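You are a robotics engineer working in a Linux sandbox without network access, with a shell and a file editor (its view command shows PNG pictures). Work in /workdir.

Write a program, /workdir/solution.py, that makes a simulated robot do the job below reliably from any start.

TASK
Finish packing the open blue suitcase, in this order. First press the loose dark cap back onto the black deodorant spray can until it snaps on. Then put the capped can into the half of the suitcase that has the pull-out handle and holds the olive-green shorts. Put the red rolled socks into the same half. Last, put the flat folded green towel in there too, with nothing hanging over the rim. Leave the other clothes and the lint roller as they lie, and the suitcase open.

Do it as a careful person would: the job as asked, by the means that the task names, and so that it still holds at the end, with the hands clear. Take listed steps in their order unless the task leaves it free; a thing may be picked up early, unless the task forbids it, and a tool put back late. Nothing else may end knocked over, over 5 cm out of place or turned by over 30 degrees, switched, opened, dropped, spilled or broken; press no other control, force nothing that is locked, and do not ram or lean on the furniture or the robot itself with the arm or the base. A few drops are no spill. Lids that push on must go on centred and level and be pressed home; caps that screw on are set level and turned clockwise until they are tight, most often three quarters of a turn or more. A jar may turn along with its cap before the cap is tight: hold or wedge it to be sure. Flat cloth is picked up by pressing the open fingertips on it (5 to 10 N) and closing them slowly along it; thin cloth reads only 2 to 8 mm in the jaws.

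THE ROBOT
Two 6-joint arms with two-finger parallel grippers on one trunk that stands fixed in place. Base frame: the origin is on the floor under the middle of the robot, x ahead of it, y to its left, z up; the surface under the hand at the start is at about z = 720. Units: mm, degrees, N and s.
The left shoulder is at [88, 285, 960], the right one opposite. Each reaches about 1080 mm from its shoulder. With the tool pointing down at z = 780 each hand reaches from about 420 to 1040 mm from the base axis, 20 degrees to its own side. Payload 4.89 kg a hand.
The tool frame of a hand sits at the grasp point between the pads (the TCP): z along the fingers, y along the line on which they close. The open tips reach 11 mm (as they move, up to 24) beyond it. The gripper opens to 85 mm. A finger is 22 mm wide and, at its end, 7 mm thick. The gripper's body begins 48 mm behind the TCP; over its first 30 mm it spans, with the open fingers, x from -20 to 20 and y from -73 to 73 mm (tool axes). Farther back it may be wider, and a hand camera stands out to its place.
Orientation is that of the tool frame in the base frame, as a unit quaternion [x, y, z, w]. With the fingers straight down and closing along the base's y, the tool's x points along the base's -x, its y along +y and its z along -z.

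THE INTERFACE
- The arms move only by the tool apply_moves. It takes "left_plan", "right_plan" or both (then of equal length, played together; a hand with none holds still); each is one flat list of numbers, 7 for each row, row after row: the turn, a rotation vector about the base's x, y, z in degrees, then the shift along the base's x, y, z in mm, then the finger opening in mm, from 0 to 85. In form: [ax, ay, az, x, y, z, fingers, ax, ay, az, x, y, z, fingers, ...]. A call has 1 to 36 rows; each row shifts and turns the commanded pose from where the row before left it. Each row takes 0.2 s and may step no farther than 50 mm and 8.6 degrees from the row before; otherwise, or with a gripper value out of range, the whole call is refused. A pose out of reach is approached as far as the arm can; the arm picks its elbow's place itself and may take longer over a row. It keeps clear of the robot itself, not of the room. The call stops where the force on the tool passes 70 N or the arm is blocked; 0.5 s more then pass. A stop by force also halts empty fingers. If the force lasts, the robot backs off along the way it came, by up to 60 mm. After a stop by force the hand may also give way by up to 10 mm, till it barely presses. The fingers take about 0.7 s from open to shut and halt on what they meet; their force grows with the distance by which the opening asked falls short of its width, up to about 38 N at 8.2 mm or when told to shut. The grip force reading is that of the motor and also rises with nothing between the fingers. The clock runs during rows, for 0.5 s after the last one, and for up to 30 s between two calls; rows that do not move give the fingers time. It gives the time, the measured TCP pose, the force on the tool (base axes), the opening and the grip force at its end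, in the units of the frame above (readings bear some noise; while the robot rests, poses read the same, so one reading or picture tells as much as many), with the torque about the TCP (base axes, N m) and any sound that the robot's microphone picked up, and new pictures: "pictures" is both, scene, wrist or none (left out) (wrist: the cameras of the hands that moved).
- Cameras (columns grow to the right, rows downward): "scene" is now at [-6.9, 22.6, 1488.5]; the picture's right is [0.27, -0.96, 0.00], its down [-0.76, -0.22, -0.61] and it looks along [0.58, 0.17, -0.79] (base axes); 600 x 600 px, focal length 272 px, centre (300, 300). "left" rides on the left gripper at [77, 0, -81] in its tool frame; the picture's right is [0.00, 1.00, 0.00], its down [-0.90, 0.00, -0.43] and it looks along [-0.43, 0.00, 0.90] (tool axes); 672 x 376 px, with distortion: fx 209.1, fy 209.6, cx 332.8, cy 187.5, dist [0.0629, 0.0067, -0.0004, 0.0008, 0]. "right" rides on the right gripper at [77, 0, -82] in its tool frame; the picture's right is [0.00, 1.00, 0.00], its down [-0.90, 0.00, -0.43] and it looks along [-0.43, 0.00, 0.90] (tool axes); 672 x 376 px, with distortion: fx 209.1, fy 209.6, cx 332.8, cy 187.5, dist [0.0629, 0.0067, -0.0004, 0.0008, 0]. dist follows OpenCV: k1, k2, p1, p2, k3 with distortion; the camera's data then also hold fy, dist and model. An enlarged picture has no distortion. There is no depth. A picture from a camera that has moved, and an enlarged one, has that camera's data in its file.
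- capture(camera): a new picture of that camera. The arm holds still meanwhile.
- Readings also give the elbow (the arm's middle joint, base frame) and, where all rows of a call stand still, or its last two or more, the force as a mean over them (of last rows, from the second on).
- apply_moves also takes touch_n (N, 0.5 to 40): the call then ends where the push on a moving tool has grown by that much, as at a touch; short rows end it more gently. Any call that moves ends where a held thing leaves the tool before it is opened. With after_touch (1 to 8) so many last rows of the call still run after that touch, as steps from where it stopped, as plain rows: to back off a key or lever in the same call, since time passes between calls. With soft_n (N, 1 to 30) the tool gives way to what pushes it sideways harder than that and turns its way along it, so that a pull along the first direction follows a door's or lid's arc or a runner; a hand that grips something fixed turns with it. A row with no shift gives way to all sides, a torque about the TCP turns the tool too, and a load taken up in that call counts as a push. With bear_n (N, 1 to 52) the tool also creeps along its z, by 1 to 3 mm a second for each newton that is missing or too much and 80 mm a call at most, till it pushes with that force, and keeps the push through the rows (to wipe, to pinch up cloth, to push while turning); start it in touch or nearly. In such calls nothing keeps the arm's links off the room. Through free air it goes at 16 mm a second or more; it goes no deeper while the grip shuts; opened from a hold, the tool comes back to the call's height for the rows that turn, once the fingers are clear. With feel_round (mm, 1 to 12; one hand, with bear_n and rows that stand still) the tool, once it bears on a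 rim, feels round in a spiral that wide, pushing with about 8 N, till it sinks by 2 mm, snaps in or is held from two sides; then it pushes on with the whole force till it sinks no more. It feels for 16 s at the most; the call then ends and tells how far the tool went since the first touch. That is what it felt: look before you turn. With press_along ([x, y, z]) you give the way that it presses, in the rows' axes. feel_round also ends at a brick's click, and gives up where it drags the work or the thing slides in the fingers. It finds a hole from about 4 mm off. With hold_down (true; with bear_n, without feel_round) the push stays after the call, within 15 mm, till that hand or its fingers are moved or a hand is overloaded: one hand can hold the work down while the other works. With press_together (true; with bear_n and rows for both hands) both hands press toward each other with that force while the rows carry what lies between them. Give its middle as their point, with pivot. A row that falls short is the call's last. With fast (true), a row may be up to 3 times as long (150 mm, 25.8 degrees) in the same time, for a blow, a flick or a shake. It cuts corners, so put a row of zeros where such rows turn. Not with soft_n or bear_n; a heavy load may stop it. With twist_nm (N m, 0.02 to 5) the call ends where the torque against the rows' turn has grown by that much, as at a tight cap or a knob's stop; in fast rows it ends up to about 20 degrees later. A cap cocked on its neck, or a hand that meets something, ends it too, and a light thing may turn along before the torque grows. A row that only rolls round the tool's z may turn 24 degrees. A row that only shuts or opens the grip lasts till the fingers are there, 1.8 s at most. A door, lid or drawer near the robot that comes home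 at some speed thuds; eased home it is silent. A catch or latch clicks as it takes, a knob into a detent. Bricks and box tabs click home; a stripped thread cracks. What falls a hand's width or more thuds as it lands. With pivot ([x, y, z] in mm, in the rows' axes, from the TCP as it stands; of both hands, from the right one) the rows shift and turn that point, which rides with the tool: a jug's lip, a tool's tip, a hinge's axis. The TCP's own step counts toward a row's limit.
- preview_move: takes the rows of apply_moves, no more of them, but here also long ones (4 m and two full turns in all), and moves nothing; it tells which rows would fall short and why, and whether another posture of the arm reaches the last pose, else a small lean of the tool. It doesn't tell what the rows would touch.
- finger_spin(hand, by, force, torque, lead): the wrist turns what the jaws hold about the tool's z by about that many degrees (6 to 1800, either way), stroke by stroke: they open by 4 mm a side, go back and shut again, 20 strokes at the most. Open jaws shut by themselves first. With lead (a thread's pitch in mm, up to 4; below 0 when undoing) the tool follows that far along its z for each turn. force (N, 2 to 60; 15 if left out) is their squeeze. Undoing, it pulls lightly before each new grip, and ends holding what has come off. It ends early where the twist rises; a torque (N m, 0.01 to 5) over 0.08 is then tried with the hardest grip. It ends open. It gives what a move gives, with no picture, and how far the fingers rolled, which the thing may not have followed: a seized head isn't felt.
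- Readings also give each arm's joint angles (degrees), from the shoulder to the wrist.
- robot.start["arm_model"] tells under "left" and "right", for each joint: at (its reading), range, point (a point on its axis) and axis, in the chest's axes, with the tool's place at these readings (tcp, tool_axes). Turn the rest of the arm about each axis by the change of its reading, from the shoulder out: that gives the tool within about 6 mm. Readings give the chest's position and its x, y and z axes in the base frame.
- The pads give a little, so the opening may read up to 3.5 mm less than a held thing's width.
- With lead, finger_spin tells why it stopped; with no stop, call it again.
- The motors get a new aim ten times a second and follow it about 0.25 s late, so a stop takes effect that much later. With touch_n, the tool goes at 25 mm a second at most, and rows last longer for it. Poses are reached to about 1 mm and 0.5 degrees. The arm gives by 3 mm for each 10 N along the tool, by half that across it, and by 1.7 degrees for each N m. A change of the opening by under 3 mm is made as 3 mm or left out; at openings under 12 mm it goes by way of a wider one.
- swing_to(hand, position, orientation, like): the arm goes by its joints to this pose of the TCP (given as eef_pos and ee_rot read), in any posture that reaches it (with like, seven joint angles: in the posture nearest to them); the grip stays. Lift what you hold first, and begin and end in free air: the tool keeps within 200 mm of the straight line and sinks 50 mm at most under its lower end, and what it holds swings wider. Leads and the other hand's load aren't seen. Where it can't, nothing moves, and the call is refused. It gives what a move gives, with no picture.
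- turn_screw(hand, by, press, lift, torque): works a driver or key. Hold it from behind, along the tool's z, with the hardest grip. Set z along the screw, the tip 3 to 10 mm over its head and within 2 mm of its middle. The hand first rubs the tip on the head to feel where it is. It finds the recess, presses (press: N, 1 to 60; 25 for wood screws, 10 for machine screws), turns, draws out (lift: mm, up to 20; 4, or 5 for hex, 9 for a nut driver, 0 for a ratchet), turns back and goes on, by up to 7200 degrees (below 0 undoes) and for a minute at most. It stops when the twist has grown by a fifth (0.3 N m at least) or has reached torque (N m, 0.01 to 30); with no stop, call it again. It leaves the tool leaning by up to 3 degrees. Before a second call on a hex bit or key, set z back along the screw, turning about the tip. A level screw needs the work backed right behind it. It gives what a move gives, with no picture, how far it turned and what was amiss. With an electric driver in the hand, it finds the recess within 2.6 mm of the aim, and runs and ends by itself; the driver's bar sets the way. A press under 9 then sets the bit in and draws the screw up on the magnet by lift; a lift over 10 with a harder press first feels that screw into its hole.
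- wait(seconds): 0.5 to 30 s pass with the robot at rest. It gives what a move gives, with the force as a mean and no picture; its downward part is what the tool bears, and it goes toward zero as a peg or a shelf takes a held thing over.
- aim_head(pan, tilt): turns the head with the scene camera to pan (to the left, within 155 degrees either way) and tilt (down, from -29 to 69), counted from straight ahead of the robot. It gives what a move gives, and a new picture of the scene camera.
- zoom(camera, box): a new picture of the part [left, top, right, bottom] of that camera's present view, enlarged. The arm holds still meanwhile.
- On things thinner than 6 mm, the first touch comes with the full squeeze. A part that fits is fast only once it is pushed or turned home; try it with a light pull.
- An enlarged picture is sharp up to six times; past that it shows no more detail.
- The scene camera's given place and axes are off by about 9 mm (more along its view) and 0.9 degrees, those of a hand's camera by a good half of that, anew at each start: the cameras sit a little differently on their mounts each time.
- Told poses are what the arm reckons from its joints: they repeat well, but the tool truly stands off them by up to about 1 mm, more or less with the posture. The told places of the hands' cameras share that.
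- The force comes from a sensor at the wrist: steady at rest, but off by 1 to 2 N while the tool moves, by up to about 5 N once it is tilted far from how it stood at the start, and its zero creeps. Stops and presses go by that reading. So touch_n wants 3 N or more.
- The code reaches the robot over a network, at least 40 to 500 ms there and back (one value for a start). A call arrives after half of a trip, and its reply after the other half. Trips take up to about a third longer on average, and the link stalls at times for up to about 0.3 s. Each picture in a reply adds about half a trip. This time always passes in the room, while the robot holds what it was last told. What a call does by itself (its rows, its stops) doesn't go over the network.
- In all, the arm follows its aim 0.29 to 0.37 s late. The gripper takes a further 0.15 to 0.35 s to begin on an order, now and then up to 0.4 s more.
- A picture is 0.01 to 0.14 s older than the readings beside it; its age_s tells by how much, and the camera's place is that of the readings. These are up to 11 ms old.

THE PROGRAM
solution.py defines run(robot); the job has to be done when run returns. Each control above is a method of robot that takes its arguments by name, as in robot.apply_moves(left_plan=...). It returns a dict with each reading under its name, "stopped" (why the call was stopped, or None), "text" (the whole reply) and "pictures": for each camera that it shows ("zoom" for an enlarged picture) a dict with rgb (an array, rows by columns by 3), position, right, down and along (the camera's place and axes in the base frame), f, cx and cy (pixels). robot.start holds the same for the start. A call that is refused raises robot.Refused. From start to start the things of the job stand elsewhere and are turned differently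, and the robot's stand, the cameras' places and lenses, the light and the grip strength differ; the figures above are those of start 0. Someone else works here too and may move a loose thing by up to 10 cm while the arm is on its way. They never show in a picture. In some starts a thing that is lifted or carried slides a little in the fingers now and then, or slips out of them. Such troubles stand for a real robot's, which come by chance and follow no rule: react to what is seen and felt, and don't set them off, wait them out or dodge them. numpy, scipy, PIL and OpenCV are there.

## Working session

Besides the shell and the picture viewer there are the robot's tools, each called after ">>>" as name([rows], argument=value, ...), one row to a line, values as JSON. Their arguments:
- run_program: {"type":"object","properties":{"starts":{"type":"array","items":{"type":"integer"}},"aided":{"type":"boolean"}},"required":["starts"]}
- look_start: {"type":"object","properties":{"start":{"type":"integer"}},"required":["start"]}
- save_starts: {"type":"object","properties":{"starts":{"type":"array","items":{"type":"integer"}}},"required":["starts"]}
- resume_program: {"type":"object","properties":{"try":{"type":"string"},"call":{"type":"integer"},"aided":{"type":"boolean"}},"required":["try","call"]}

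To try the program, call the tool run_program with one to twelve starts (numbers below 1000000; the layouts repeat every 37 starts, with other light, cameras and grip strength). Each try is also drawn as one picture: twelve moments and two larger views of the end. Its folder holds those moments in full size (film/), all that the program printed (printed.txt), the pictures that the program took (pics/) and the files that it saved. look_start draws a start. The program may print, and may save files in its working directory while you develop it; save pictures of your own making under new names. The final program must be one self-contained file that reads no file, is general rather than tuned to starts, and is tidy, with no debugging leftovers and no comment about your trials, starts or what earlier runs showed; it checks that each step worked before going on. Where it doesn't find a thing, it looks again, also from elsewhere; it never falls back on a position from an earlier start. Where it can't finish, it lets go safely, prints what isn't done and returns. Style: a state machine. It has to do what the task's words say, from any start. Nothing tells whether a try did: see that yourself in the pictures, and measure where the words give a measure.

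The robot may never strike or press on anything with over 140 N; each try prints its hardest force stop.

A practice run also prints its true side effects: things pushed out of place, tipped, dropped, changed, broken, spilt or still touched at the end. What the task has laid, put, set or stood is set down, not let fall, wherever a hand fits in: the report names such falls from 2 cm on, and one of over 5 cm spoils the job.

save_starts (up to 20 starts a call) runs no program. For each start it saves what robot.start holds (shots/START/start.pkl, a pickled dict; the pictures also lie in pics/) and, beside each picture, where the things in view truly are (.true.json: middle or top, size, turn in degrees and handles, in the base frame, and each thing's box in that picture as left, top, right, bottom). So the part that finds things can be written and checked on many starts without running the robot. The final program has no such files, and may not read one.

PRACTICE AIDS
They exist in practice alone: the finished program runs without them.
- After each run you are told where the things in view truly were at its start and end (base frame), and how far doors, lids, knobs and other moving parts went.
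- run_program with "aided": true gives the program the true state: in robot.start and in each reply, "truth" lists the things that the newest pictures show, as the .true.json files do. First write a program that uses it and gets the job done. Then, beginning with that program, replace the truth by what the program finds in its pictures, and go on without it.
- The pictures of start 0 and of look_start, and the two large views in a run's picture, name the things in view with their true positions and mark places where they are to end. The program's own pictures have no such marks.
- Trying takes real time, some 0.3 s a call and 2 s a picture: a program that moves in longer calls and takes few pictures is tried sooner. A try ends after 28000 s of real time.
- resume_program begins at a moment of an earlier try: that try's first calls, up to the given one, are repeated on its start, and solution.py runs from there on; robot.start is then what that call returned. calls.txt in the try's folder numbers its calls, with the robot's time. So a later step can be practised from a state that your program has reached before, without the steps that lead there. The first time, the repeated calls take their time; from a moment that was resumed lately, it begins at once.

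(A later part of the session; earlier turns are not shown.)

```bash
cd /workdir; cat src/d_picture.py src/e_eyes.py
```

```text
# ---------------------------------------------------------------- pictures

class Picture:
    """An undistorted picture together with the pose of its camera."""

    def __init__(self, data, error=np.zeros(6)):
        self.rgb = np.asarray(data["rgb"], np.float32)
        self.smooth = cv2.GaussianBlur(self.rgb, (0, 0), 1.8)
        self.white = np.percentile(self.smooth, 99.5) + 1.0
        self.told = np.array(data["position"], float), np.array([data["right"], data["down"], data["along"]], float)
        self.focal = float(data["f"])
        self.middle = np.array([data["cx"], data["cy"]], float) - 0.5
        self._edges = {}
        self.correct(error)

    def correct(self, error):
        """Sets the camera's pose off the told one by a shift and a turn about its own axes."""
        position, frame = self.told
        self.position = position + error[:3] @ frame
        self.frame = Rotation.from_rotvec(error[3:], degrees=True).as_matrix().T @ frame

    def pixels(self, points):
        seen = (points - self.position) @ self.frame.T
        return self.middle + self.focal * seen[..., :2] / np.maximum(seen[..., 2:], 1.0)

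    def scale(self, point):
        """Pixels for each mm at a place."""
        return self.focal / max((point - self.position) @ self.frame[2], 50.0)

    def shows(self, points):
        pixels = self.pixels(points)
        return np.all((pixels >= 0.0) & (pixels <= np.array(self.rgb.shape[1::-1]) - 1.0), axis=-1)

    @staticmethod
    def sample(image, pixels):
        """The image's values at any array of pixels; zero beyond its border."""
        flat = pixels.reshape(-1, 2).astype(np.float32)
        grid = np.pad(flat, ((0, -len(flat) % 1024), (0, 0))).reshape(-1, 1024, 2)
        values = cv2.remap(image, grid, None, cv2.INTER_LINEAR)
        return values.reshape(-1, *image.shape[2:])[:len(flat)].reshape(*pixels.shape[:-1], *image.shape[2:])

    def tints(self, points):
        """How much redder and how much bluer than green the picture is at places, as logarithms."""
        logs = np.log(self.sample(self.smooth, self.pixels(points)) + 4.0)
        return logs[..., 0] - logs[..., 1], logs[..., 2] - logs[..., 1]

    def paleness(self, points):
        """How near to white the picture is at places, from 0 to 1."""
        return self.sample(self.smooth, self.pixels(points)).min(axis=-1) / self.white

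    def edges(self, blur, crisp):
        """Edge directions as doubled-angle vectors: up to 1 long on any clear edge, or (crisp) growing with contrast."""
        key = (round(max(blur, 0.8), 1), crisp)
        if key not in self._edges:
            smooth = cv2.GaussianBlur(np.sqrt(self.rgb + 6.0), (0, 0), key[0])
            du, dv = (cv2.Sobel(smooth, cv2.CV_32F, *order) for order in ((1, 0), (0, 1)))
            uu, vv, uv = (du * du).sum(axis=2), (dv * dv).sum(axis=2), (du * dv).sum(axis=2)
            power = uu + vv + 6.0 * np.percentile(uu + vv, 35) + (0.6 / key[0]) ** 2
            self._edges[key] = np.dstack([uu - vv, 2.0 * uv]) / (power ** (0.7 if crisp else 1.0))[..., None]
        return self._edges[key]

    def agreement(self, outline, blur, crisp=False):
        """How well outlines (points, their directions, their weights) lie on the picture's edges."""
        points, directions, weights = outline
        pixels = self.pixels(points)
        run = self.pixels(points + directions) - pixels
        du, dv = run[..., 0], run[..., 1]
        edge = self.sample(self.edges(blur, crisp), pixels)
        along = (edge[..., 0] * (dv * dv - du * du) - edge[..., 1] * 2.0 * du * dv) / (du * du + dv * dv + 1e-9)
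        return (along * weights).sum(axis=-1) / weights.sum(axis=-1)

    def contrast(self, inner, outer):
        """How much lighter sets of places are than others, from -1 to 1; blue counts as dark."""
        light, dark = (self.sample(self.smooth, self.pixels(points))[..., 0].mean(axis=-1) for points in (inner, outer))
        return (light - dark) / (light + dark + 10.0)


def grid(centre, reach, step):
    """Places on a level square grid round a centre."""
    steps = np.arange(-math.ceil(reach / step), math.ceil(reach / step) + 1) * step
    return centre + np.stack(np.broadcast_arrays(steps[:, None], steps[None, :], 0.0), axis=-1)


@dataclass(frozen=True)
class Shape:
    """A turned solid: corners (height, radius) of its profile from foot to head, and how much each ring counts."""
    profile: tuple
    ring_weights: tuple
    side_weight: float
    look: object = None         # scores its skin when it lies

    @property
    def length(self):
        return self.profile[-1][0]

    @property
    def radius(self):
        return self.profile[0][1]

    def outline(self, centres, axis, eye, count=24):
        """The edges that an eye sees of the solid at each of these centres."""
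        centres = np.asarray(centres, float)[..., None, :]
        corners = np.array([(0.0, 0.0), *self.profile, (self.length, 0.0)]) - (self.length / 2.0, 0.0)
        faces = np.diff(corners, axis=0)
        first = unit(np.cross(axis, (0.6, 0.48, 0.64)))
        angles = np.linspace(0.0, 2.0 * math.pi, count, endpoint=False)[:, None]
        spokes = np.cos(angles) * first + np.sin(angles) * np.cross(axis, first)
        parts = []
        for (height, radius), before, after, weight in zip(corners[1:], faces, faces[1:], self.ring_weights):
            if weight:
                points = centres + height * axis + radius * spokes
                facing = [((eye - points) * (rise * spokes - widening * axis)).sum(axis=-1) > 0.0
                          for rise, widening in (before, after)]
                parts.append((points, np.cross(axis, spokes), weight * (facing[0] | facing[1])))
        toward = eye - centres - ((eye - centres) @ axis)[..., None] * axis
        distance = np.maximum(np.linalg.norm(toward, axis=-1, keepdims=True), 1e-3)
        near = np.minimum(RADIUS / distance, 1.0)
        straight = max(height for height, radius in self.profile if radius >= RADIUS - 1.0)
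        heights = np.linspace(0.05, 0.95, count // 2)[:, None] * straight + corners[1][0]
        for side in (-1.0, 1.0):
            spoke = (near * toward + side * np.sqrt(1.0 - near ** 2) * np.cross(axis, toward)) / distance
            slant = np.clip(2.0 * (distance - RADIUS) / np.linalg.norm(eye - centres, axis=-1, keepdims=True), 0.0, 1.0)
            parts.append((centres + heights * axis + RADIUS * spoke, axis, self.side_weight * slant[..., 0]))
        return (np.concatenate([points for points, _, _ in parts], axis=-2),
                np.concatenate([np.broadcast_to(way, points.shape[-2:]) for points, way, _ in parts]),
                np.concatenate([np.broadcast_to(weight, points.shape[:-1]) for points, _, weight in parts], axis=-1))

    def score(self, picture, centres, axis, blur, count=48, crisp=False):
        """How well the solid at each of these centres fits a picture: by its edges, and by its skin if it lies."""
        def skin(heights, asides):
            side = np.cross(axis, eye - centres[..., None, :])
            side /= np.linalg.norm(side, axis=-1, keepdims=True)
            along, aside = (marks.reshape(-1, 1) for marks in np.meshgrid(heights, asides))
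            return centres[..., None, :] + (along - self.length / 2.0) * axis + aside * side + 0.7 * RADIUS * np.cross(side, axis)

        eye, centres = picture.position, np.asarray(centres, float)
        blur *= picture.scale(centres.reshape(-1, 3).mean(axis=0))
        score = picture.agreement(self.outline(centres, axis, eye, count), blur, crisp)
        return score + self.look(picture, skin, axis, blur) if abs(axis[2]) < 0.5 else score


def labelled(picture, skin, axis, blur):
    """The can's label is lighter than the can above it and than what lies beside it."""
    label, darker = skin((15, 35, 55, 75, 95), (-15, 0, 15)), (skin((112, 132, 152), (-16, 16)), skin((25, 55, 85), (-32, 32)))
    lack = np.min([picture.contrast(label, places) for places in darker], axis=0) - 0.25
    return np.minimum(lack, 0.15 * lack)


def glossy(picture, skin, axis, blur):
    """The cap is dark grey, and shaded in streaks along its axis."""
    places = skin((8, 21, 34), (-16, -8, 0, 8, 16))
    colour = np.clip(np.hypot(*picture.tints(places)) - 0.25, 0.0, 0.6).mean(axis=-1)
    pallor = np.maximum(np.percentile(picture.paleness(places), 30.0, axis=-1) - 0.2, 0.0)
    return 0.25 * picture.agreement((places, axis, np.ones(15)), blur) - 0.05 - colour - 3.0 * pallor


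BARE_CAN = Shape(((0.0, RADIUS), (BODY_HEIGHT, RADIUS), (137.0, COLLAR_RADIUS), (COLLAR_HEIGHT, COLLAR_RADIUS),
                  (COLLAR_HEIGHT, 13.0), (COLLAR_HEIGHT, 8.0), (BARE_HEIGHT, 8.0)), (0.7, 0.7, 0, 1, 0.7, 0, 1), 1.5, labelled)
CAN_TOP = Shape(BARE_CAN.profile, (0, 0, 0, 1, 0.7, 0, 1), 0.0)
CAPPED_CAN = Shape(((0.0, RADIUS), (BODY_HEIGHT - 1.0, RADIUS), (CAPPED_HEIGHT - 5.0, RADIUS - 1.0), (CAPPED_HEIGHT, 0.0)),
                   (0.8, 0.5, 1, 0), 1.5, labelled)
CAP = Shape(((0.0, RADIUS), (CAP_HEIGHT - 3.0, RADIUS - 0.5), (CAP_HEIGHT - 1.0, RADIUS - 1.5), (CAP_HEIGHT, 0.0)),
            (1, 0, 1, 0), 1.4, glossy)
SOCKS = Shape(((0.0, SOCKS_RADIUS), (SOCKS_LENGTH, SOCKS_RADIUS)), (1, 1), 1.0)


def fit(picture, thing):
    """How well a thing fits a picture, up to 1."""
    return float(thing.shape.score(picture, thing.centre, thing.axis, 0.8))


def polish(picture, thing, reach, senses=(1.0,)):
    """Shifts a guess, and if it lies also turns it and slides it lengthways in these senses, till it fits a picture best."""
    def choose(places, axes, blur):
        scores = np.array([shape.score(picture, places, way, blur, crisp=thing.upright) for way in axes])
        way, place = np.unravel_index(scores.argmax(), scores.shape)
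        return places[place], axes[way]

    centre, axis, shape = thing.centre, thing.axis, thing.shape
    for step in (reach / 3.0, reach / 9.0, reach / 27.0):
        axes = [axis] if thing.upright else [turned(UP, turn * step * 160.0 / shape.length) @ axis for turn in range(-3, 4)]
        centre, axis = choose(grid(centre, 3.0 * step, step).reshape(-1, 3), axes, max(0.6 * step, 0.5))
        if not thing.upright:
            slides = np.linspace(-0.4, 0.4, 101)[:, None] * shape.length * axis
            centre, axis = choose(centre + slides, [sense * axis for sense in senses], 0.8)
    return Thing(centre, axis, shape)


def matches(picture, half, shape, centre, reach, lying=False, count=6):
    """The best matches of a shape that stands or lies on the floor within reach of a place."""
    step = 5.0 if lying else 3.0
    axes = [heading(angle) for angle in range(0, 360, 12)] if lying else [UP]
    places = grid(centre, reach, step)
    places[..., 2] = half.floor(places) + (RADIUS if lying else shape.length / 2.0)
    inside = picture.shows(places) & (np.linalg.norm((places - centre)[..., :2], axis=-1) <= reach + step)
    if not inside.any():
        return []
    scores = np.full((len(axes), *inside.shape), -2.0)
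    for layer, axis in zip(scores, axes):
        layer[inside] = np.concatenate([shape.score(picture, part, axis, 0.5 * step, 16)
                                        for part in np.array_split(places[inside], 1 + inside.sum() // 4000)])
    tops = np.argwhere((scores == ndimage.maximum_filter(scores, size=(3, 7, 7))) & inside)
    tops = tops[np.argsort(-scores[tuple(tops.T)])[:count]]
    found = [polish(picture, Thing(places[row, column], axes[way], shape), 1.3 * step, (1.0, -1.0)) for way, row, column in tops]
    return sorted(found, key=lambda thing: -fit(picture, thing))


def fit_suitcase(picture, half, reach, turn):
    """Moves a half within reach, and turns it within turn, till both halves' rims sit best; gives (score, half)."""
    def agreement(places, yaw, blur, crisp):
        model = Half(np.zeros(3), yaw, half.hinge)
        points, directions = np.concatenate([model.rim(), model.rim(WALL), model.other().rim()], axis=1)
        outline = places + points, directions, np.repeat([1.0, 0.8, 0.4], len(points) // 3)
        return picture.agreement(outline, blur * picture.scale(half.point(0.0, 0.0)), crisp)

    step = min(reach / 16.0, 12.0)
    while step > 0.6:
        places = grid(half.centre, reach, step).reshape(-1, 1, 3)
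        yaws = half.yaw + grid(np.zeros(3), turn, step / 4.0)[0, :, 1]
        scores = np.array([agreement(places, yaw, 0.5 * step, step < 6.0) for yaw in yaws])
        yaw, place = np.unravel_index(scores.argmax(), scores.shape)
        half = replace(half, centre=places[place, 0], yaw=float(yaws[yaw]))
        reach, turn, step = 1.6 * step, 0.3 * step, 0.3 * step
    return float(agreement(half.centre, half.yaw, 1.5, False)), half


COLOURS = {
    "red": lambda red, blue: (red > 0.35) & (blue > -0.4) & (red - blue > 0.3),
    "green": lambda red, blue: (red + blue < -0.26) & (red < 0.0) & (blue < 0.0),
    "olive": lambda red, blue: (np.abs(red) < 0.13) & (blue < -0.11),
    "blue": lambda red, blue: (red < -0.2) & (blue > 0.35),
}
PATCH_STEP = 2.0


def patch(picture, colour, centre, reach):
    """The places, level with centre and within reach of it, that the largest patch of a colour covers."""
    places = grid(centre, reach, PATCH_STEP)
    mask = ndimage.binary_closing(COLOURS[colour](*picture.tints(places)) & picture.shows(places))
    labels, count = ndimage.label(ndimage.binary_opening(mask, iterations=3))
    return places[labels == 1 + np.bincount(labels.ravel(), minlength=2)[1:].argmax()]


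def shows_table(picture, thing):
    """Whether the blue of the table is seen where a thing would hide it."""
    places = thing.centre + np.linspace(-0.42, 0.42, 9)[:, None] * thing.shape.length * thing.axis
    return COLOURS["blue"](*picture.tints(places)).sum() >= 2


def clutter(picture, half, thing):
    """Posts on whatever is pale close round a thing that lies on the table."""
    places = grid(at_height(thing.centre, TABLE_Z + 20.0), 120.0, 3.0)
    gaps = np.linalg.norm((places[..., None, :] - thing.spine())[..., :2], axis=-1).min(axis=-1) - thing.shape.radius
    pale = ndimage.binary_opening((picture.paleness(places) > 0.4) & (gaps > 5.0) & (gaps < 50.0)
                                  & (half.beside(places) > 20.0), iterations=2)
    return [(x, y, 3.0, TABLE_Z + 28.0) for x, y, _ in places[::2, ::2][pale[::2, ::2]]]


def area(places):
    return len(places) * PATCH_STEP ** 2


# ---------------------------------------------------------------- the cameras

class Camera:
    """A camera that takes enlarged pictures of places, corrected for how it truly sits."""

    def __init__(self, link, name):
        self.link, self.name = link, name
        self.plain = Picture(link.readings["pictures"][name])
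        self.error = np.zeros(6)

    def _zoom(self, place, reach):
        size = np.array(self.plain.rgb.shape[1::-1])
        half = max(self.plain.scale(place) * reach, size[1] / 12.0)
        middle = np.clip(self.plain.pixels(place), 10.0, size - 10.0)
        box = np.concatenate([np.maximum(middle - half, 0), np.minimum(middle + half, size)])
        reply = self.link.call("zoom", camera=self.name, box=[int(round(v)) for v in box])
        return Picture(reply["pictures"]["zoom"], self.error)


class HeadCamera(Camera):
    def picture(self, place, reach):
        """A picture of all within reach of a place; the head turns to it if need be."""
        way = place - self.plain.position
        if not self.plain.shows(grid(place, reach, reach)).all() and unit(way) @ self.plain.frame[2] < 0.97:
            tilt = math.degrees(math.atan2(-way[2], math.hypot(way[0], way[1])))
            self.plain = Picture(self.link.call("aim_head", pan=azimuth(way), tilt=min(tilt, 68.0))["pictures"]["scene"])
        return self._zoom(place, reach)

    def learn(self, seen, true):
        """Shifts the camera's pose so that what was seen at one place would be seen at its true one."""
        self.error[:3] += self.plain.frame @ at_height(true - seen, 0.0)


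class HandCamera(Camera):
    def __init__(self, link, arm):
        super().__init__(link, arm.name)
        self.arm = arm
        self.mount = (self.plain.position - arm.place) @ arm.axes, self.plain.frame @ arm.axes

    def picture(self, place, reach):
        self.plain.position = self.arm.place + self.arm.axes @ self.mount[0]
        self.plain.frame = self.mount[1] @ self.arm.axes.T
        return self._zoom(place, reach)

    def pose_over(self, place, height, side, back=0.0, aside=0.0):
        """The tool's pose that puts the camera so high over a place, and so far back and aside from it."""
        axes = tool_axes(side)
        return place + height * UP + axes @ (np.array([back, aside, 0.0]) - self.mount[0]), axes

    def calibrate(self, half, can):
        """Finds how the camera truly sits from five looks at the bare can's top; gives the can's place."""
        def poses(side):
            top = at_height(can, TABLE_Z + COLLAR_HEIGHT)
            return [self.pose_over(top, height, side + turn, back, aside) for height, turn, back, aside in (
                (230, -90, 0, 0), (165, 0, 120, 0), (165, 0, 40, 100), (165, 0, 40, -100), (160, 90, 0, 0))]

        side = max(range(0, 360, 15), key=lambda side: min(self.link.use(self.arm).ease(*pose) for pose in poses(side)))
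        pictures, tops = [], []
        for index in range(5):
            self.arm.travel(*poses(side)[index], height=TABLE_Z + 205.0)
            pictures.append(self.picture(at_height(can, TABLE_Z + COLLAR_HEIGHT), 55.0 if index else 90.0))
            tops.append(best(pictures[-1], matches(pictures[-1], half, CAN_TOP, can, 30.0 if index else 70.0), 0.3))
            if not tops[-1]:
                raise Failed("the can's top was not seen where the can had stood")
            can = tops[0].centre

        def misfit(guess, pixels):
            top, misses = at_height(guess[6:], TABLE_Z + COLLAR_HEIGHT), []
            for picture, pixel in zip(pictures, pixels):
                picture.correct(guess[:6])
                misses.append((picture.pixels(top) - pixel) / picture.scale(top))
            return np.concatenate([*misses, 0.4 * guess[:6] / (4.0, 4.0, 6.0, 0.5, 0.5, 0.5)])

        for _ in range(2):
            pixels = [picture.pixels(at_height(top.centre, TABLE_Z + COLLAR_HEIGHT)) for picture, top in zip(pictures, tops)]
            solution = optimize.least_squares(misfit, np.concatenate([np.zeros(6), can[:2]]), args=(pixels,))
            can = at_height(solution.x[6:], can[2])
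            tops = [polish(picture, Thing(can, UP, CAN_TOP), 4.0) for picture in pictures]
        if max(apart(top.centre, can) for top in tops) > 2.0 or np.median(list(map(fit, pictures, tops))) < 0.5:
            raise Failed("the looks at the can's top do not agree")
        self.error = solution.x[:6]
        return can


def best(picture, things, least):
    """The thing whose outline fits best, if it fits at least so well."""
    score, thing = max(((fit(picture, thing), thing) for thing in things), key=lambda pair: pair[0], default=(0.0, None))
    return thing if score >= least else None


class Eyes:
    """Finds the suitcase and the loose things, and remembers where they were last seen."""

    TABLE_VIEWS = [np.array([520.0, y, TABLE_Z + 50.0]) for y in (50.0, 550.0, -450.0)]
    SWEEP = [np.array([x, y, TABLE_Z + 30.0]) for x in (330.0, 590.0, 850.0) for y in np.arange(-680.0, 800.0, 240.0)]

    def __init__(self, link):
        self.link = link
        self.head = HeadCamera(link, "scene")
        self.hands = {arm: HandCamera(link, arm) for arm in link.arms}
        self.half = None
        self.seen = {}
        self.clutter = []               # round the thing that was spotted last

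    # What one picture shows.

    def _solid(self, picture, place, reach, standing, lying, clear, possible=lambda thing: True):
        """The best match of a standing shape if it is a clear one, else the best of all standing and lying ones."""
        found = []
        for shapes, lies, least in ((standing, False, clear), (lying, True, 0.5)):
            found += [thing for shape in shapes for thing in matches(picture, self.half, shape, place, reach, lies)
                      if possible(thing) and not shows_table(picture, thing)]
            thing = best(picture, found, least)
            if thing and (thing.upright or fit(picture, thing) > clear - 0.1):
                return thing
        return None

    def _can(self, picture, place, reach):
        shapes = BARE_CAN, CAPPED_CAN
        return self._solid(picture, place, reach, shapes, shapes[self.link.snapped:], 0.62)

    def _cap(self, picture, place, reach):
        def clear_of_can(cap):
            sight = cap.centre + np.linspace(0.0, 0.6, 40)[:, None, None] * (picture.position - cap.centre)
            return np.linalg.norm(sight - self.seen["can"].spine(), axis=-1).min() > RADIUS + 12.0

        return self._solid(picture, place, reach, [CAP], [CAP], 0.72, clear_of_can)

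    def _socks(self, picture, place, reach):
        places = patch(picture, "red", at_height(place, self.half.floor(place) + SOCKS_RADIUS), reach + 50.0)
        if not 0.3 < area(places) / (2.0 * SOCKS_RADIUS * SOCKS_LENGTH) < 2.0:
            return None
        long_way = np.linalg.eigh(np.cov(places[:, :2].T))[1][:, 1]
        return Thing(places.mean(axis=0), heading(azimuth(long_way)), SOCKS)

    def _towel(self, picture, place, reach):
        places = patch(picture, "green", at_height(place, TABLE_Z + TOWEL_THICKNESS), reach + 200.0)
        if area(places) < 0.15 * np.prod(TOWEL_SIZE):
            return None
        centre, size, angle = cv2.minAreaRect(places[:, :2].astype(np.float32))
        centre = at_height(centre, places[0, 2])
        flat = (np.abs(np.sort(size) - np.sort(TOWEL_SIZE)).max() < 30.0 and area(places) > 0.85 * np.prod(size)
                and self.half.beside(places).min() > 0.0)
        return Cloth(centre, heading(angle + 90.0 * (size[1] > size[0])), places=places, flat=flat)

    def spot(self, name, camera, place, reach):
        """Takes a picture and gives the thing that it shows within reach of a place, or None."""
        picture = camera.picture(place, reach + {"towel": 150.0, "can": 50.0}.get(name, 25.0))
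        thing = getattr(self, f"_{name}")(picture, place, reach)
        lies = thing and name in ("can", "cap") and not thing.upright
        self.clutter = clutter(picture, self.half, thing) if lies else []
        return thing

    # Looking round.

    def over(self, place, height=330.0, sides=range(0, 360, 15), back=30.0):
        """Brings a hand's camera over a place, the left one where it reaches; gives that camera."""
        options = []
        for arm, camera in self.hands.items():
            for side in sides:
                for extra in (0.0, 120.0, 260.0):
                    pose = camera.pose_over(at_height(place, TABLE_Z), height, side, back + extra)
                    turn = abs(arm.roll(*pose) - arm.roll(arm.place, arm.axes))
                    merit = 5.0 * min(arm.ease(*pose), 15.0) + 40.0 * arm.side - 0.4 * extra - 0.05 * turn
                    inland = self.half.local(pose[0])[0] if arm.holding else 0.0
                    options.append((merit + 0.2 * inland, camera, pose))
        _, camera, pose = max(options, key=lambda option: option[0])
        arm = self.link.use(camera.arm)
        arm.opening = arm.opening if arm.holding else OPEN
        arm.travel(*pose)
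        return camera

    def _looks(self, name):
        """Cameras, places and reaches to try in turn for a thing, nearest to where it was last seen first."""
        last = self.seen.get(name) or (self.seen["can"] if name == "cap" else None)
        near = last.centre if last else self.half.point(0.0, -self.half.hinge * 300.0)
        if last:
            yield self.over(near, 430.0 if name == "towel" else 330.0), near, 140.0
        views = [(self.head, place, 380.0) for place in self.TABLE_VIEWS]
        views += [(camera, at_height(arm.rest[0], TABLE_Z), 220.0) for arm, camera in self.hands.items()]
        for view in sorted(views, key=lambda view: apart(view[1], near)):
            self.link.park()
            yield view
        for place in sorted(self.SWEEP, key=lambda place: apart(place, near)):
            yield self.over(place, 370.0, back=90.0), place, 180.0

    def _remember(self, name, thing):
        """Notes where a thing is; pictures do not tell the cap's two ends apart, so they keep their sense."""
        if name == "cap" and name in self.seen and thing.axis @ self.seen[name].axis < -0.7:
            thing.axis = -thing.axis
        self.seen[name] = thing
        return thing

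    def lose(self, name, place):
        """Notes that a thing has come down somewhere under a place."""
        self.seen[name] = replace(self.seen[name], centre=at_height(place, self.half.floor(place) + RADIUS))

    def find(self, name):
        """Searches for a thing till a hand's camera has seen it from straight above."""
        for camera, place, reach in self._looks(name):
            thing = self.spot(name, camera, place, reach)
            for _ in range(3):
                if thing is None:
                    break
                if camera is not self.head and apart(thing.centre, place) < 35.0:
                    return self._remember(name, thing)
                place = thing.centre
                camera = self.over(place, 430.0 if name == "towel" else 330.0)
                thing = self.spot(name, camera, place, 70.0)
        raise Failed(f"the {name} was not found")

    def check(self, name, reach=60.0):
        """Looks at a thing again from where the working hand is; gives how far it is from where it was seen."""
        old, camera = self.seen[name], self.hands[self.link.arm]
        if name in ("can", "cap"):
            picture = camera.picture(old.centre, reach + 0.3 * old.shape.length)
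            found = matches(picture, self.half, old.shape, old.centre, reach) if old.upright else [polish(picture, old, 9.0)]
            new = best(picture, found, 0.35)
        else:
            new = self.spot(name, camera, old.centre, reach)
        if new is None:
            raise Failed(f"the {name} is no longer where it was seen")
        return apart(old.centre, self._remember(name, new).centre)

    def find_suitcase(self):
        """Finds the half that holds the shorts, roughly, with the head's camera."""
        self.link.park()
        for place in self.TABLE_VIEWS:
            picture = self.head.picture(place, 600.0)
            for turn in (12.0, 90.0):
                score, half = fit_suitcase(picture, Half(at_height(place, 0.0), 0.0), 360.0, turn)
                shorts, half = max(((area(self._shorts(picture, part)), part) for part in (half, half.other())),
                                   key=lambda pair: pair[0])
                if score > 0.4 and shorts > 8000.0:
                    self.half = half
                    return
        raise Failed("the suitcase with the shorts was not found")

    @staticmethod
    def _shorts(picture, half):
        places = patch(picture, "olive", half.point(0.0, 0.0, SHORTS_Z), HALF_SIZE[1] / 2.0 + 50.0)
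        return places[half.outside(places) < -WALL]

    def overview(self):
        """Looks into the half from above and measures its rim anew; gives the picture."""
        half, free = self.half, -self.half.hinge
        camera = self.over(half.point(0.0, 0.0), 480.0, [half.yaw + 90.0 * free], 150.0)
        picture = camera.picture(half.point(0.0, 20.0 * free), 420.0)
        score, half = fit_suitcase(picture, half, 40.0, 3.0)
        if score < 0.35:
            raise Failed("the suitcase's rim was not seen where it had been")
        self.half = half
        return picture

    def survey(self):
        """Finds the suitcase and the can, and learns how the cameras sit."""
        self.find_suitcase()
        rough = self.half
        can = self.find("can")
        if can.upright and can.shape is BARE_CAN:
            can.centre = self.hands[self.link.arm].calibrate(self.half, can.centre)
        shorts = self._shorts(self.overview(), self.half)
        if not len(shorts):
            raise Failed("the shorts were not seen in the suitcase")
        self.half.shorts = tuple(np.percentile(self.half.local(shorts), (2.0, 98.0), axis=0))
        self.head.learn(rough.centre, self.half.centre)

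    def free_places(self, near):
        """Places on the bare table with room round them, the nearest first."""
        self.link.park()
        places = grid(at_height(self.TABLE_VIEWS[0] + (50.0, 200.0, 0.0), TABLE_Z), 400.0, 4.0)
        picture = self.head.picture(places.mean(axis=(0, 1)), 450.0)
        bare = ndimage.binary_closing(COLOURS["blue"](*picture.tints(places)), iterations=3)
        room = 4.0 * ndimage.distance_transform_edt(bare & (self.half.beside(places) > 10.0))
        return sorted(places[::4, ::4][room[::4, ::4] > 52.0], key=lambda place: apart(place, near))[:25]
```

```bash
cd /workdir; cat src/f_plan.py src/g_job.py
```

```text
# ---------------------------------------------------------------- planning a grasp

@dataclass(frozen=True)
class Grip:
    """How the fingers hold a round thing."""
    opening: float              # before and after
    slant: float = 0.0          # the tool's tilt when the thing stands on its foot
    rise: float = 0.0           # of the TCP along the thing's axis, from its middle
    short: float = 0.0          # how far the TCP stays short of that axis

    def poses(self, thing):
        """The tool's poses that hold a thing so, each with its roll round the thing's axis."""
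        if thing.upright:
            options = [(side, 0.0) for side in range(0, 360, 10 if self.slant else 5)]
        else:
            options = [(azimuth(thing.axis) + flip, roll) for flip in (0.0, 180.0) for roll in (0, 15, -15, 30, -30)]
        for side, roll in options:
            lean = math.degrees(math.atan2(thing.axis @ heading(side), thing.axis[2]))
            tilt = (self.slant - lean + 180.0) % 360.0 - 180.0
            if abs(tilt) <= 70.0:
                axes = turned(thing.axis, roll) @ tool_axes(side, tilt)
                yield thing.centre + self.rise * thing.axis - self.short * axes[:, 2], axes, roll


@dataclass
class Move:
    """A plan to take a thing from where it is to a goal."""
    arm: Arm
    grip: Grip
    grasp: tuple                # the tool's poses
    release: tuple = None
    goal: Thing = None
    room: float = 0.0           # round the hand at the grasp, in mm


def approach(place, axes, distance=60.0):
    """The place from which the hand closes in on a pose: behind and above it, between the planes of the pads."""
    return place - distance * axes[:, 2] + 0.6 * distance * (UP - axes[2, 1] * axes[:, 1])


class Planner:
    """Chooses the arm, the grip and the poses that leave the hand most room."""

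    AMPLE = 10.0

    def __init__(self, arms, half, posts):
        self.arms, self.half, self.posts = arms, half, posts

    def pose(self, arm, grip, thing, roll_before):
        """The best pose for a grip on a thing, as (merit, room, pose); the less the last joint turns, the better."""
        options = [(-1e3, -1e3, None)]
        for place, axes, roll in grip.poses(thing):
            above = at_height(approach(place, axes), max(TRAVEL_Z, place[2] + 60.0))
            ease = min(arm.ease(place, axes), arm.ease(above, axes))
            if ease > 0.0:
                room = self.half.clearance(arm.shape(place, axes, grip.opening), self.posts)
                margin = min(room, ease / 2.0)
                merit = min(margin, self.AMPLE) + 0.01 * min(margin - 40.0, 0.0) - 0.1 * abs(roll)
                options.append((merit - 0.002 * abs(arm.roll(place, axes) - roll_before), room, (place, axes)))
        return max(options, key=lambda option: option[0])

    def move(self, thing, grips, goals):
        """The best way to take a thing to one of the goals; earlier grips and goals, and the left arm, are preferred."""
        top, chosen = -200.0, None
        for arm in self.arms:
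            for rank, grip in enumerate(grips):
                merit, room, grasp = self.pose(arm, grip, thing, arm.roll(arm.place, arm.axes))
                merit -= 0.8 * rank + 5.0 * (1.0 - arm.side)
                for goal in goals:
                    bound = merit - 0.04 * apart(goal.centre, goals[0].centre)
                    if bound + self.AMPLE > top:
                        goal_merit, _, release = self.pose(arm, grip, goal, arm.roll(*grasp))
                        if bound + goal_merit > top:
                            top, chosen = bound + goal_merit, Move(arm, grip, grasp, release, goal, room)
        if chosen is None:
            raise Failed("no hand can reach it")
        return chosen

    def room_round(self, thing):
        """The level gap between a thing and the walls or posts."""
        places = thing.spine()
        return float(self.half.level_gap(places, self.posts).min()) - thing.shape.radius

    def beds(self, shape, along, across, slack=0.0):
        """Free places for a thing to lie across the half with some slack at its foot, the nearest to the wished one first."""
        half, wish, beds = self.half, self.half.point(along, across, LINING_Z + shape.radius), []
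        for place in sorted(grid(wish, 300.0, 15.0).reshape(-1, 3), key=lambda place: apart(place, wish)):
            for way in (90.0, -90.0):
                bed = Thing(place, heading(half.yaw + way), shape)
                if (len(beds) < 180 and half.holds(place) and np.all(half.floor(bed.spine()) == LINING_Z)
                        and min(self.room_round(bed), self.room_round(bed.shifted(-slack * bed.axis))) > 9.0):
                    beds.append(bed)
        return beds


# ---------------------------------------------------------------- the job

class State(Enum):
    SURVEY = auto()
    SIZE_UP = auto()
    STAND_CAN = auto()
    PROBE_CAP = auto()
    TURN_CAP = auto()
    TAKE_CAP = auto()
    SEAT_CAP = auto()
    PRESS_CAP = auto()
    PACK_CAN = auto()
    PACK_SOCKS = auto()
    TAKE_TOWEL = auto()
    LAY_TOWEL = auto()
    INSPECT = auto()
    DONE = auto()


# The steps of the job and their states; after a setback a step starts over from its first state.
STEPS = (
    ("look over the table", (State.SURVEY,)),
    ("cap the can and pack it", (State.SIZE_UP, State.STAND_CAN, State.PROBE_CAP, State.TURN_CAP, State.TAKE_CAP,
                                 State.SEAT_CAP, State.PRESS_CAP, State.PACK_CAN)),
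    ("pack the socks", (State.PACK_SOCKS,)),
    ("pack the towel", (State.TAKE_TOWEL, State.LAY_TOWEL, State.INSPECT)),
)
MOST_VISITS = 30                # to one state
MOST_REPEATS = 5                # of one setback, slips aside

CAN_BED, SOCKS_BED, TOWEL_BED = (175.0, -10.0), (180.0, 130.0), 30.0    # along and across the half
CAP_OPENING = 62.0


class Job:
    def __init__(self, robot):
        self.link = Link(robot)
        self.eyes = Eyes(self.link)
        self.troubles = Failed, robot.Refused
        self.visits = Counter()
        self.move = None
        self.cap_in_doubt = False       # whether it may stand on its head

    def run(self):
        state, setbacks = State.SURVEY, Counter()
        while state is not State.DONE:
            step = next(index for index, (_, states) in enumerate(STEPS) if state in states)
            self.visits[state] += 1
            if self.visits[state] > MOST_VISITS or MOST_REPEATS in setbacks.values():
                print("Not done:", "; ".join(name for name, _ in STEPS[step:]))
                break
            try:
                state = getattr(self, state.name.lower())()
            except self.troubles as trouble:
                print(f"{state.name}: {trouble}")
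                if isinstance(trouble, Slipped):
                    self.eyes.lose(trouble.name, trouble.place)
                else:
                    setbacks[state, str(trouble)] += 1
                self.cap_in_doubt = state is not State.SURVEY
                self.safely(self.free_hand)
                state = STEPS[step][1][0]
        self.safely(self.link.park)

    def safely(self, action):
        try:
            action()
        except self.troubles as trouble:
            print(trouble)

    def free_hand(self):
        """Sets down what the working hand still holds, opens it and lifts it clear."""
        arm = self.link.arm
        if arm.holding:
            self.safely(lambda: self.put(*self.move.grasp))
        if arm.width < OPEN - 20.0:
            arm.let_go(arm.width + 15.0)
        arm.go(at_height(arm.place, max(arm.place[2], TRAVEL_Z)), step=25.0)

    # Touching things, taking them and putting them down.

    def planner(self, name):
        """A planner that keeps the hand off all but the named thing."""
        others = [thing for other, thing in self.eyes.seen.items() if other not in (name, "towel")]
        return Planner(self.link.arms, self.eyes.half, sum((thing.posts() for thing in others), self.eyes.clutter))

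    def touch(self, name, way=UP):
        """Lowers the shut fingertips on a thing's top, ready to draw it a level way if one is given; tells if it is felt."""
        spot = Thing(self.eyes.seen[name].top + tip_reach(0.0) * UP - 7.0 * at_height(way, 0.0), way)
        move = self.planner(name).move(spot, [Grip(0.0, 0.0 if spot.upright else 90.0)], [spot])
        arm = self.link.use(move.arm)
        arm.opening = 0.0
        arm.travel(spot.centre + 35.0 * UP, move.grasp[1])
        arm.fingers(0.0)
        return arm.feel_to(spot.centre - 14.0 * UP, 3.5, 4.0)

    def make_room(self, name):
        """Draws a thing away from what hems it in, with the fingertips on its top."""
        thing, planner = self.eyes.seen[name], self.planner(name)
        way = max((heading(azimuth(thing.axis) + turn) for turn in range(0, 360, 30)),
                  key=lambda way: planner.room_round(thing.shifted(20.0 * way)))
        if not self.touch(name, way):
            raise Failed(f"the top of the {name} was not felt")
        arm = self.link.arm
        arm.drag(42.0 * way, 5.0)
        arm.go(arm.place + 40.0 * UP, step=20.0)
        self.eyes.find(name)

    def close_in(self, name, grips, goals):
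        """Brings the open fingers round a thing, looking again on the way."""
        for _ in range(7):
            thing = self.eyes.seen[name]
            self.move = self.planner(name).move(thing, grips, goals or [thing])
            if self.move.room < -1.0 and not (name == "can" and thing.upright):
                self.make_room(name)
                continue
            place, axes = self.move.grasp
            arm, near = self.link.use(self.move.arm), approach(place, axes)
            arm.opening = self.move.grip.opening
            arm.travel(at_height(near, max(near[2] + 80.0, TRAVEL_Z - 25.0)), axes)
            if self.eyes.check(name, 110.0) > 6.0:
                continue
            if arm.feel_to(near, 4.0):
                raise Failed(f"the hand met something on its way to the {name}")
            if self.eyes.check(name) > 6.0:
                continue
            place = place + at_height(self.eyes.seen[name].centre - thing.centre, 0.0)
            for force in (4.0, 8.0):
                if not arm.feel_to(place, force) or np.linalg.norm(arm.place - place) < 10.0:
                    return
            raise Failed(f"the hand met something beside the {name}")
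        raise Failed(f"the hand could not get round the {name}")

    def pick(self, name, grips, goals=None):
        """Grips a thing so that it can be put down at one of the goals, and lifts it, away from the table's edge."""
        self.close_in(name, grips, goals)
        arm, half, thing = self.link.arm, self.eyes.half, self.eyes.seen[name]
        width, squeeze = 2.0 * thing.shape.radius, 6.0 if thing.shape is CAP else 15.0
        arm.fingers(width - squeeze)
        if not width - 5.0 < arm.width < width + 6.0:
            raise Failed(f"the fingers did not close round the {name}")
        arm.holding = (name, width - 0.78 * squeeze)
        self.move.grasp = (arm.place, self.move.grasp[1])
        inward = 110.0 * heading(half.yaw)
        if half.local(thing.centre)[0] > -200.0 or self.planner(name).room_round(thing.shifted(inward)) < 12.0:
            inward[:] = 0.0
        height = max(TRAVEL_Z, RIM_Z + 95.0 + thing.top[2] - thing.centre[2])
        arm.follow([(arm.place + 35.0 * UP, None), (at_height(arm.place + inward, height), None)], 30.0)

    def put(self, place, axes):
        """Carries the held thing to a pose, turning it over the suitcase if it can; sets it down and backs off."""
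        arm = self.link.arm
        turn_at = next((spot for spot in np.linspace(arm.place, at_height(place, arm.place[2]), 30)
                        if self.eyes.half.holds(spot, 90.0) and min(arm.ease(spot, arm.axes), arm.ease(spot, axes)) > 10.0),
                       arm.place)
        arm.follow([(turn_at, None), (at_height(turn_at, max(turn_at[2] - 50.0, TRAVEL_Z)), axes)], 35.0)
        arm.travel(place + 100.0 * UP, axes, step=30.0)
        if not arm.feel_to(place - 30.0 * UP, 4.5):
            raise Failed("nothing was felt to set it down on")
        if arm.place[2] > place[2] + 12.0:
            arm.feel_to(place, 10.0)
        arm.let_go(min(self.move.grip.opening, arm.width + 20.0))
        near = approach(arm.place, axes)
        arm.follow([(near, None), (at_height(near, max(near[2], TRAVEL_Z)), None)], 25.0)

    def transfer(self, name, grips, goals):
        """Takes a thing to one of the goals and gives it as it is seen there."""
        if not goals:
            raise Failed(f"there is no free place for the {name}")
        self.pick(name, grips, goals)
        self.put(*self.move.release)
        self.eyes.seen[name] = self.move.goal
        return self.eyes.find(name)

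    # The states; each gives the next one.

    def survey(self):
        self.eyes.survey()
        return State.SIZE_UP

    def size_up(self):
        can = self.eyes.find("can")
        if can.shape is CAPPED_CAN:
            self.eyes.seen.pop("cap", None)
            if self.link.snapped:
                return State.PACK_CAN
        if not can.upright:
            return State.STAND_CAN
        if can.shape is CAPPED_CAN:
            return State.PRESS_CAP
        cap = self.eyes.find("cap")
        self.link.heard.clear()
        if not cap.upright:
            return State.TURN_CAP
        return State.PROBE_CAP if self.cap_in_doubt else State.TAKE_CAP

    def stand_can(self):
        can = self.eyes.seen["can"]
        goals = [Thing(place + can.shape.length / 2.0 * UP, UP, can.shape) for place in self.eyes.free_places(can.centre)]
        grips = [Grip(opening, slant, -10.0, short) for opening, short in ((75.0, 3.0), (62.0, 10.0)) for slant in (65.0, 50.0)]
        if not self.transfer("can", grips, goals).upright:
            raise Failed("the can did not stay standing")
        return State.SIZE_UP

    def probe_cap(self):
        cap = self.eyes.seen["cap"]
        closed = self.touch("cap")
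        self.link.arm.go(self.link.arm.place + 60.0 * UP, step=20.0)
        cap.axis, self.cap_in_doubt = UP if closed else -UP, False
        return State.TAKE_CAP if closed else State.TURN_CAP

    def turn_cap(self):
        """Stands a lying cap up, or lays down one that stands on its head."""
        cap = self.eyes.seen["cap"]
        places = self.eyes.free_places(cap.centre)
        if cap.upright:
            goals = [Thing(place + RADIUS * UP, heading(way), CAP) for place in places for way in range(0, 360, 45)]
        else:
            goals = [Thing(place + CAP_HEIGHT / 2.0 * UP, UP, CAP) for place in places]
        grips = [Grip(CAP_OPENING, slant + 90.0 * cap.upright, 0.0, 7.0) for slant in (60.0, 50.0, 68.0)]
        self.cap_in_doubt = True
        self.transfer("cap", grips, goals)
        return State.SIZE_UP

    def take_cap(self):
        grips = [Grip(CAP_OPENING, slant, 8.5) for slant in (0.0, -14.0, -26.0)]
        self.pick("cap", grips)
        return State.SEAT_CAP

    def seat_cap(self):
        arm, (grasp, axes) = self.move.arm, self.move.grasp
        can = self.eyes.find("can")
        if not (can.upright and can.shape is BARE_CAN):
            raise Failed("the can no longer stands ready")
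        grip_height = grasp[2] - self.eyes.half.floor(self.eyes.seen["cap"].centre)
        seat = can.centre + (BODY_HEIGHT - BARE_HEIGHT / 2.0 + grip_height) * UP
        self.link.use(arm).travel(seat + 70.0 * UP, axes)
        arm.settle(seat + 65.0 * UP, axes)
        touched = arm.feel_to(seat - 10.0 * UP, 3.5, 4.0)
        if not self.link.snapped and not (touched and arm.place[2] - seat[2] < 11.0):
            arm.go(seat + 80.0 * UP, step=15.0)
            raise Failed("the cap did not come down on its seat")
        arm.let_go(CAP_OPENING + 8.0)
        arm.go(seat + 75.0 * UP, step=25.0)
        return State.PRESS_CAP

    def press_cap(self):
        can = self.eyes.find("can")
        if not (can.upright and can.shape is CAPPED_CAN):
            raise Failed("the cap does not sit on the can")
        if not self.touch("can"):
            raise Failed("the cap's top was not felt")
        arm = self.link.arm
        for force in (10.0, 20.0, 30.0, 41.0, 52.0):
            if not self.link.snapped:
                arm.bear(force, 7)
        arm.go(arm.place + 45.0 * UP, step=15.0)
        if not self.link.snapped:
            raise Failed("the cap did not snap on")
        return State.SIZE_UP

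    def pack_can(self):
        if self.eyes.seen["can"].upright:
            grips = [Grip(OPEN, slant) for slant in (65.0, 55.0, 45.0)]
        else:
            grips = [Grip(opening, slant, 0.0, short) for opening, short in ((75.0, 2.0), (62.0, 10.0))
                     for slant in (90.0, -90.0)]
        can = self.transfer("can", grips, self.planner("can").beds(CAPPED_CAN, *CAN_BED, CAPPED_HEIGHT / 2.0))
        if not (self.link.snapped and can.shape is CAPPED_CAN and self.eyes.half.holds(can.spine())):
            raise Failed("the can does not lie capped in the suitcase")
        return State.PACK_SOCKS

    def pack_socks(self):
        self.eyes.find("socks")
        grips = [Grip(80.0, slant) for slant in (90.0, 75.0, 105.0)]
        socks = self.transfer("socks", grips, self.planner("socks").beds(SOCKS, *SOCKS_BED))
        if not self.eyes.half.holds(socks.spine()):
            raise Failed("the socks do not lie in the suitcase")
        return State.TAKE_TOWEL

    def take_towel(self):
        towel = self.eyes.find("towel")
        by_edge = towel.flat and self.visits[State.TAKE_TOWEL] <= 3
        place, axes = self.over_towel_edge() if by_edge else self.over_towel_middle()
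        arm = self.link.arm
        arm.feel_to(place, 4.0, 3.0)
        arm.bear(9.0 if by_edge else 6.0, 4, list(range(52, -1, -4)) + [0] * 4)
        self.link.call("wait", seconds=0.8)
        if arm.width < (6.3 if by_edge else 2.0):
            raise Failed("the fingers did not pinch enough of the towel")
        arm.holding = ("towel", 1.2)
        self.move = Move(arm, Grip(45.0), (arm.place, axes))
        middle = self.eyes.seen["towel"].centre if by_edge else place
        arm.follow([(at_height(place + 0.2 * (middle - place), arm.place[2] + 100.0), None),
                    (at_height(middle, 1150.0), tool_axes(180.0))], 25.0)
        return State.LAY_TOWEL

    def over_towel_edge(self):
        """Brings the fingers astride the flat towel's outer short edge, where both layers end; gives the pinch's pose."""
        arm = self.link.arm
        for _ in range(4):
            towel = self.eyes.seen["towel"]
            outward = towel.axis * math.copysign(1.0, towel.axis[1] * arm.side)
            place = towel.centre + (TOWEL_SIZE[0] / 2.0 - 18.0) * outward
            axes = turned(np.cross(outward, UP), -9.0) @ tool_axes(azimuth(outward) + 90.0 * arm.side)
            arm.opening = 56.0
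            arm.travel(place + 110.0 * UP, axes)
            if self.eyes.check("towel") < 8.0:
                arm.go(place + 45.0 * UP, axes)
                return place, axes
        raise Failed("the towel does not stay in one place")

    def over_towel_middle(self):
        """Brings the fingers over the rumpled towel, clear of the walls and the packed things; gives the pinch's pose."""
        towel, half, planner = self.eyes.seen["towel"], self.eyes.half, self.planner("towel")
        places = towel.places[::11]
        cover = (np.linalg.norm(places[:, None] - places, axis=-1) < 40.0).mean(axis=1)
        gaps = half.level_gap(places, planner.posts) - 30.0 * (half.floor(places) == SHORTS_Z)
        merits = cover / cover.max() + np.minimum(gaps / 50.0, 1.0) - np.linalg.norm(places - towel.centre, axis=1) / 600.0
        place = places[merits.argmax()]
        spot = Thing(at_height(place, half.floor(place) + 20.0), UP)
        move = planner.move(spot, [Grip(56.0)], [spot])
        arm = self.link.use(move.arm)
        arm.opening = move.grip.opening
        arm.travel(at_height(place, RIM_Z + 50.0), move.grasp[1])
        return spot.centre - 15.0 * UP, move.grasp[1]

    def lay_towel(self):
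        """Lets the hanging towel's end down on the half's far side and lays it out toward the arm's own side."""
        arm, half = self.link.arm, self.eyes.half

        def point(across, z):
            return half.point(TOWEL_BED, arm.side * across, z)

        upright = tool_axes(180.0)
        reaching = turned(heading(180.0 + 20.0 * arm.side), 25.0 * arm.side) @ upright
        lined_up = point(np.clip(arm.side * half.local(arm.place)[1], 0.0, 400.0), 1180.0)
        arm.follow([(lined_up, None), (point(-115.0, 1160.0), reaching)], 35.0)
        arm.follow([(point(-125.0, 1062.0), None), (point(-80.0, 1000.0), None), (point(20.0, 888.0), upright),
                    (point(70.0, 837.0), None)], 15.0)
        arm.feel_to(point(122.0, 785.0), 6.0)
        arm.let_go(45.0)
        arm.go(at_height(arm.place, TRAVEL_Z))
        self.eyes.lose("towel", point(0.0, 0.0))
        return State.INSPECT

    def inspect(self):
        picture = self.eyes.overview()
        half = self.eyes.half
        towel = patch(picture, "green", half.point(0.0, 0.0), 400.0)
        if area(towel) < 8000.0 or not half.holds(towel, -3.0):
            raise Failed("the towel does not lie wholly within the rim")
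        return State.DONE


def run(robot):
    Job(robot).run()
```

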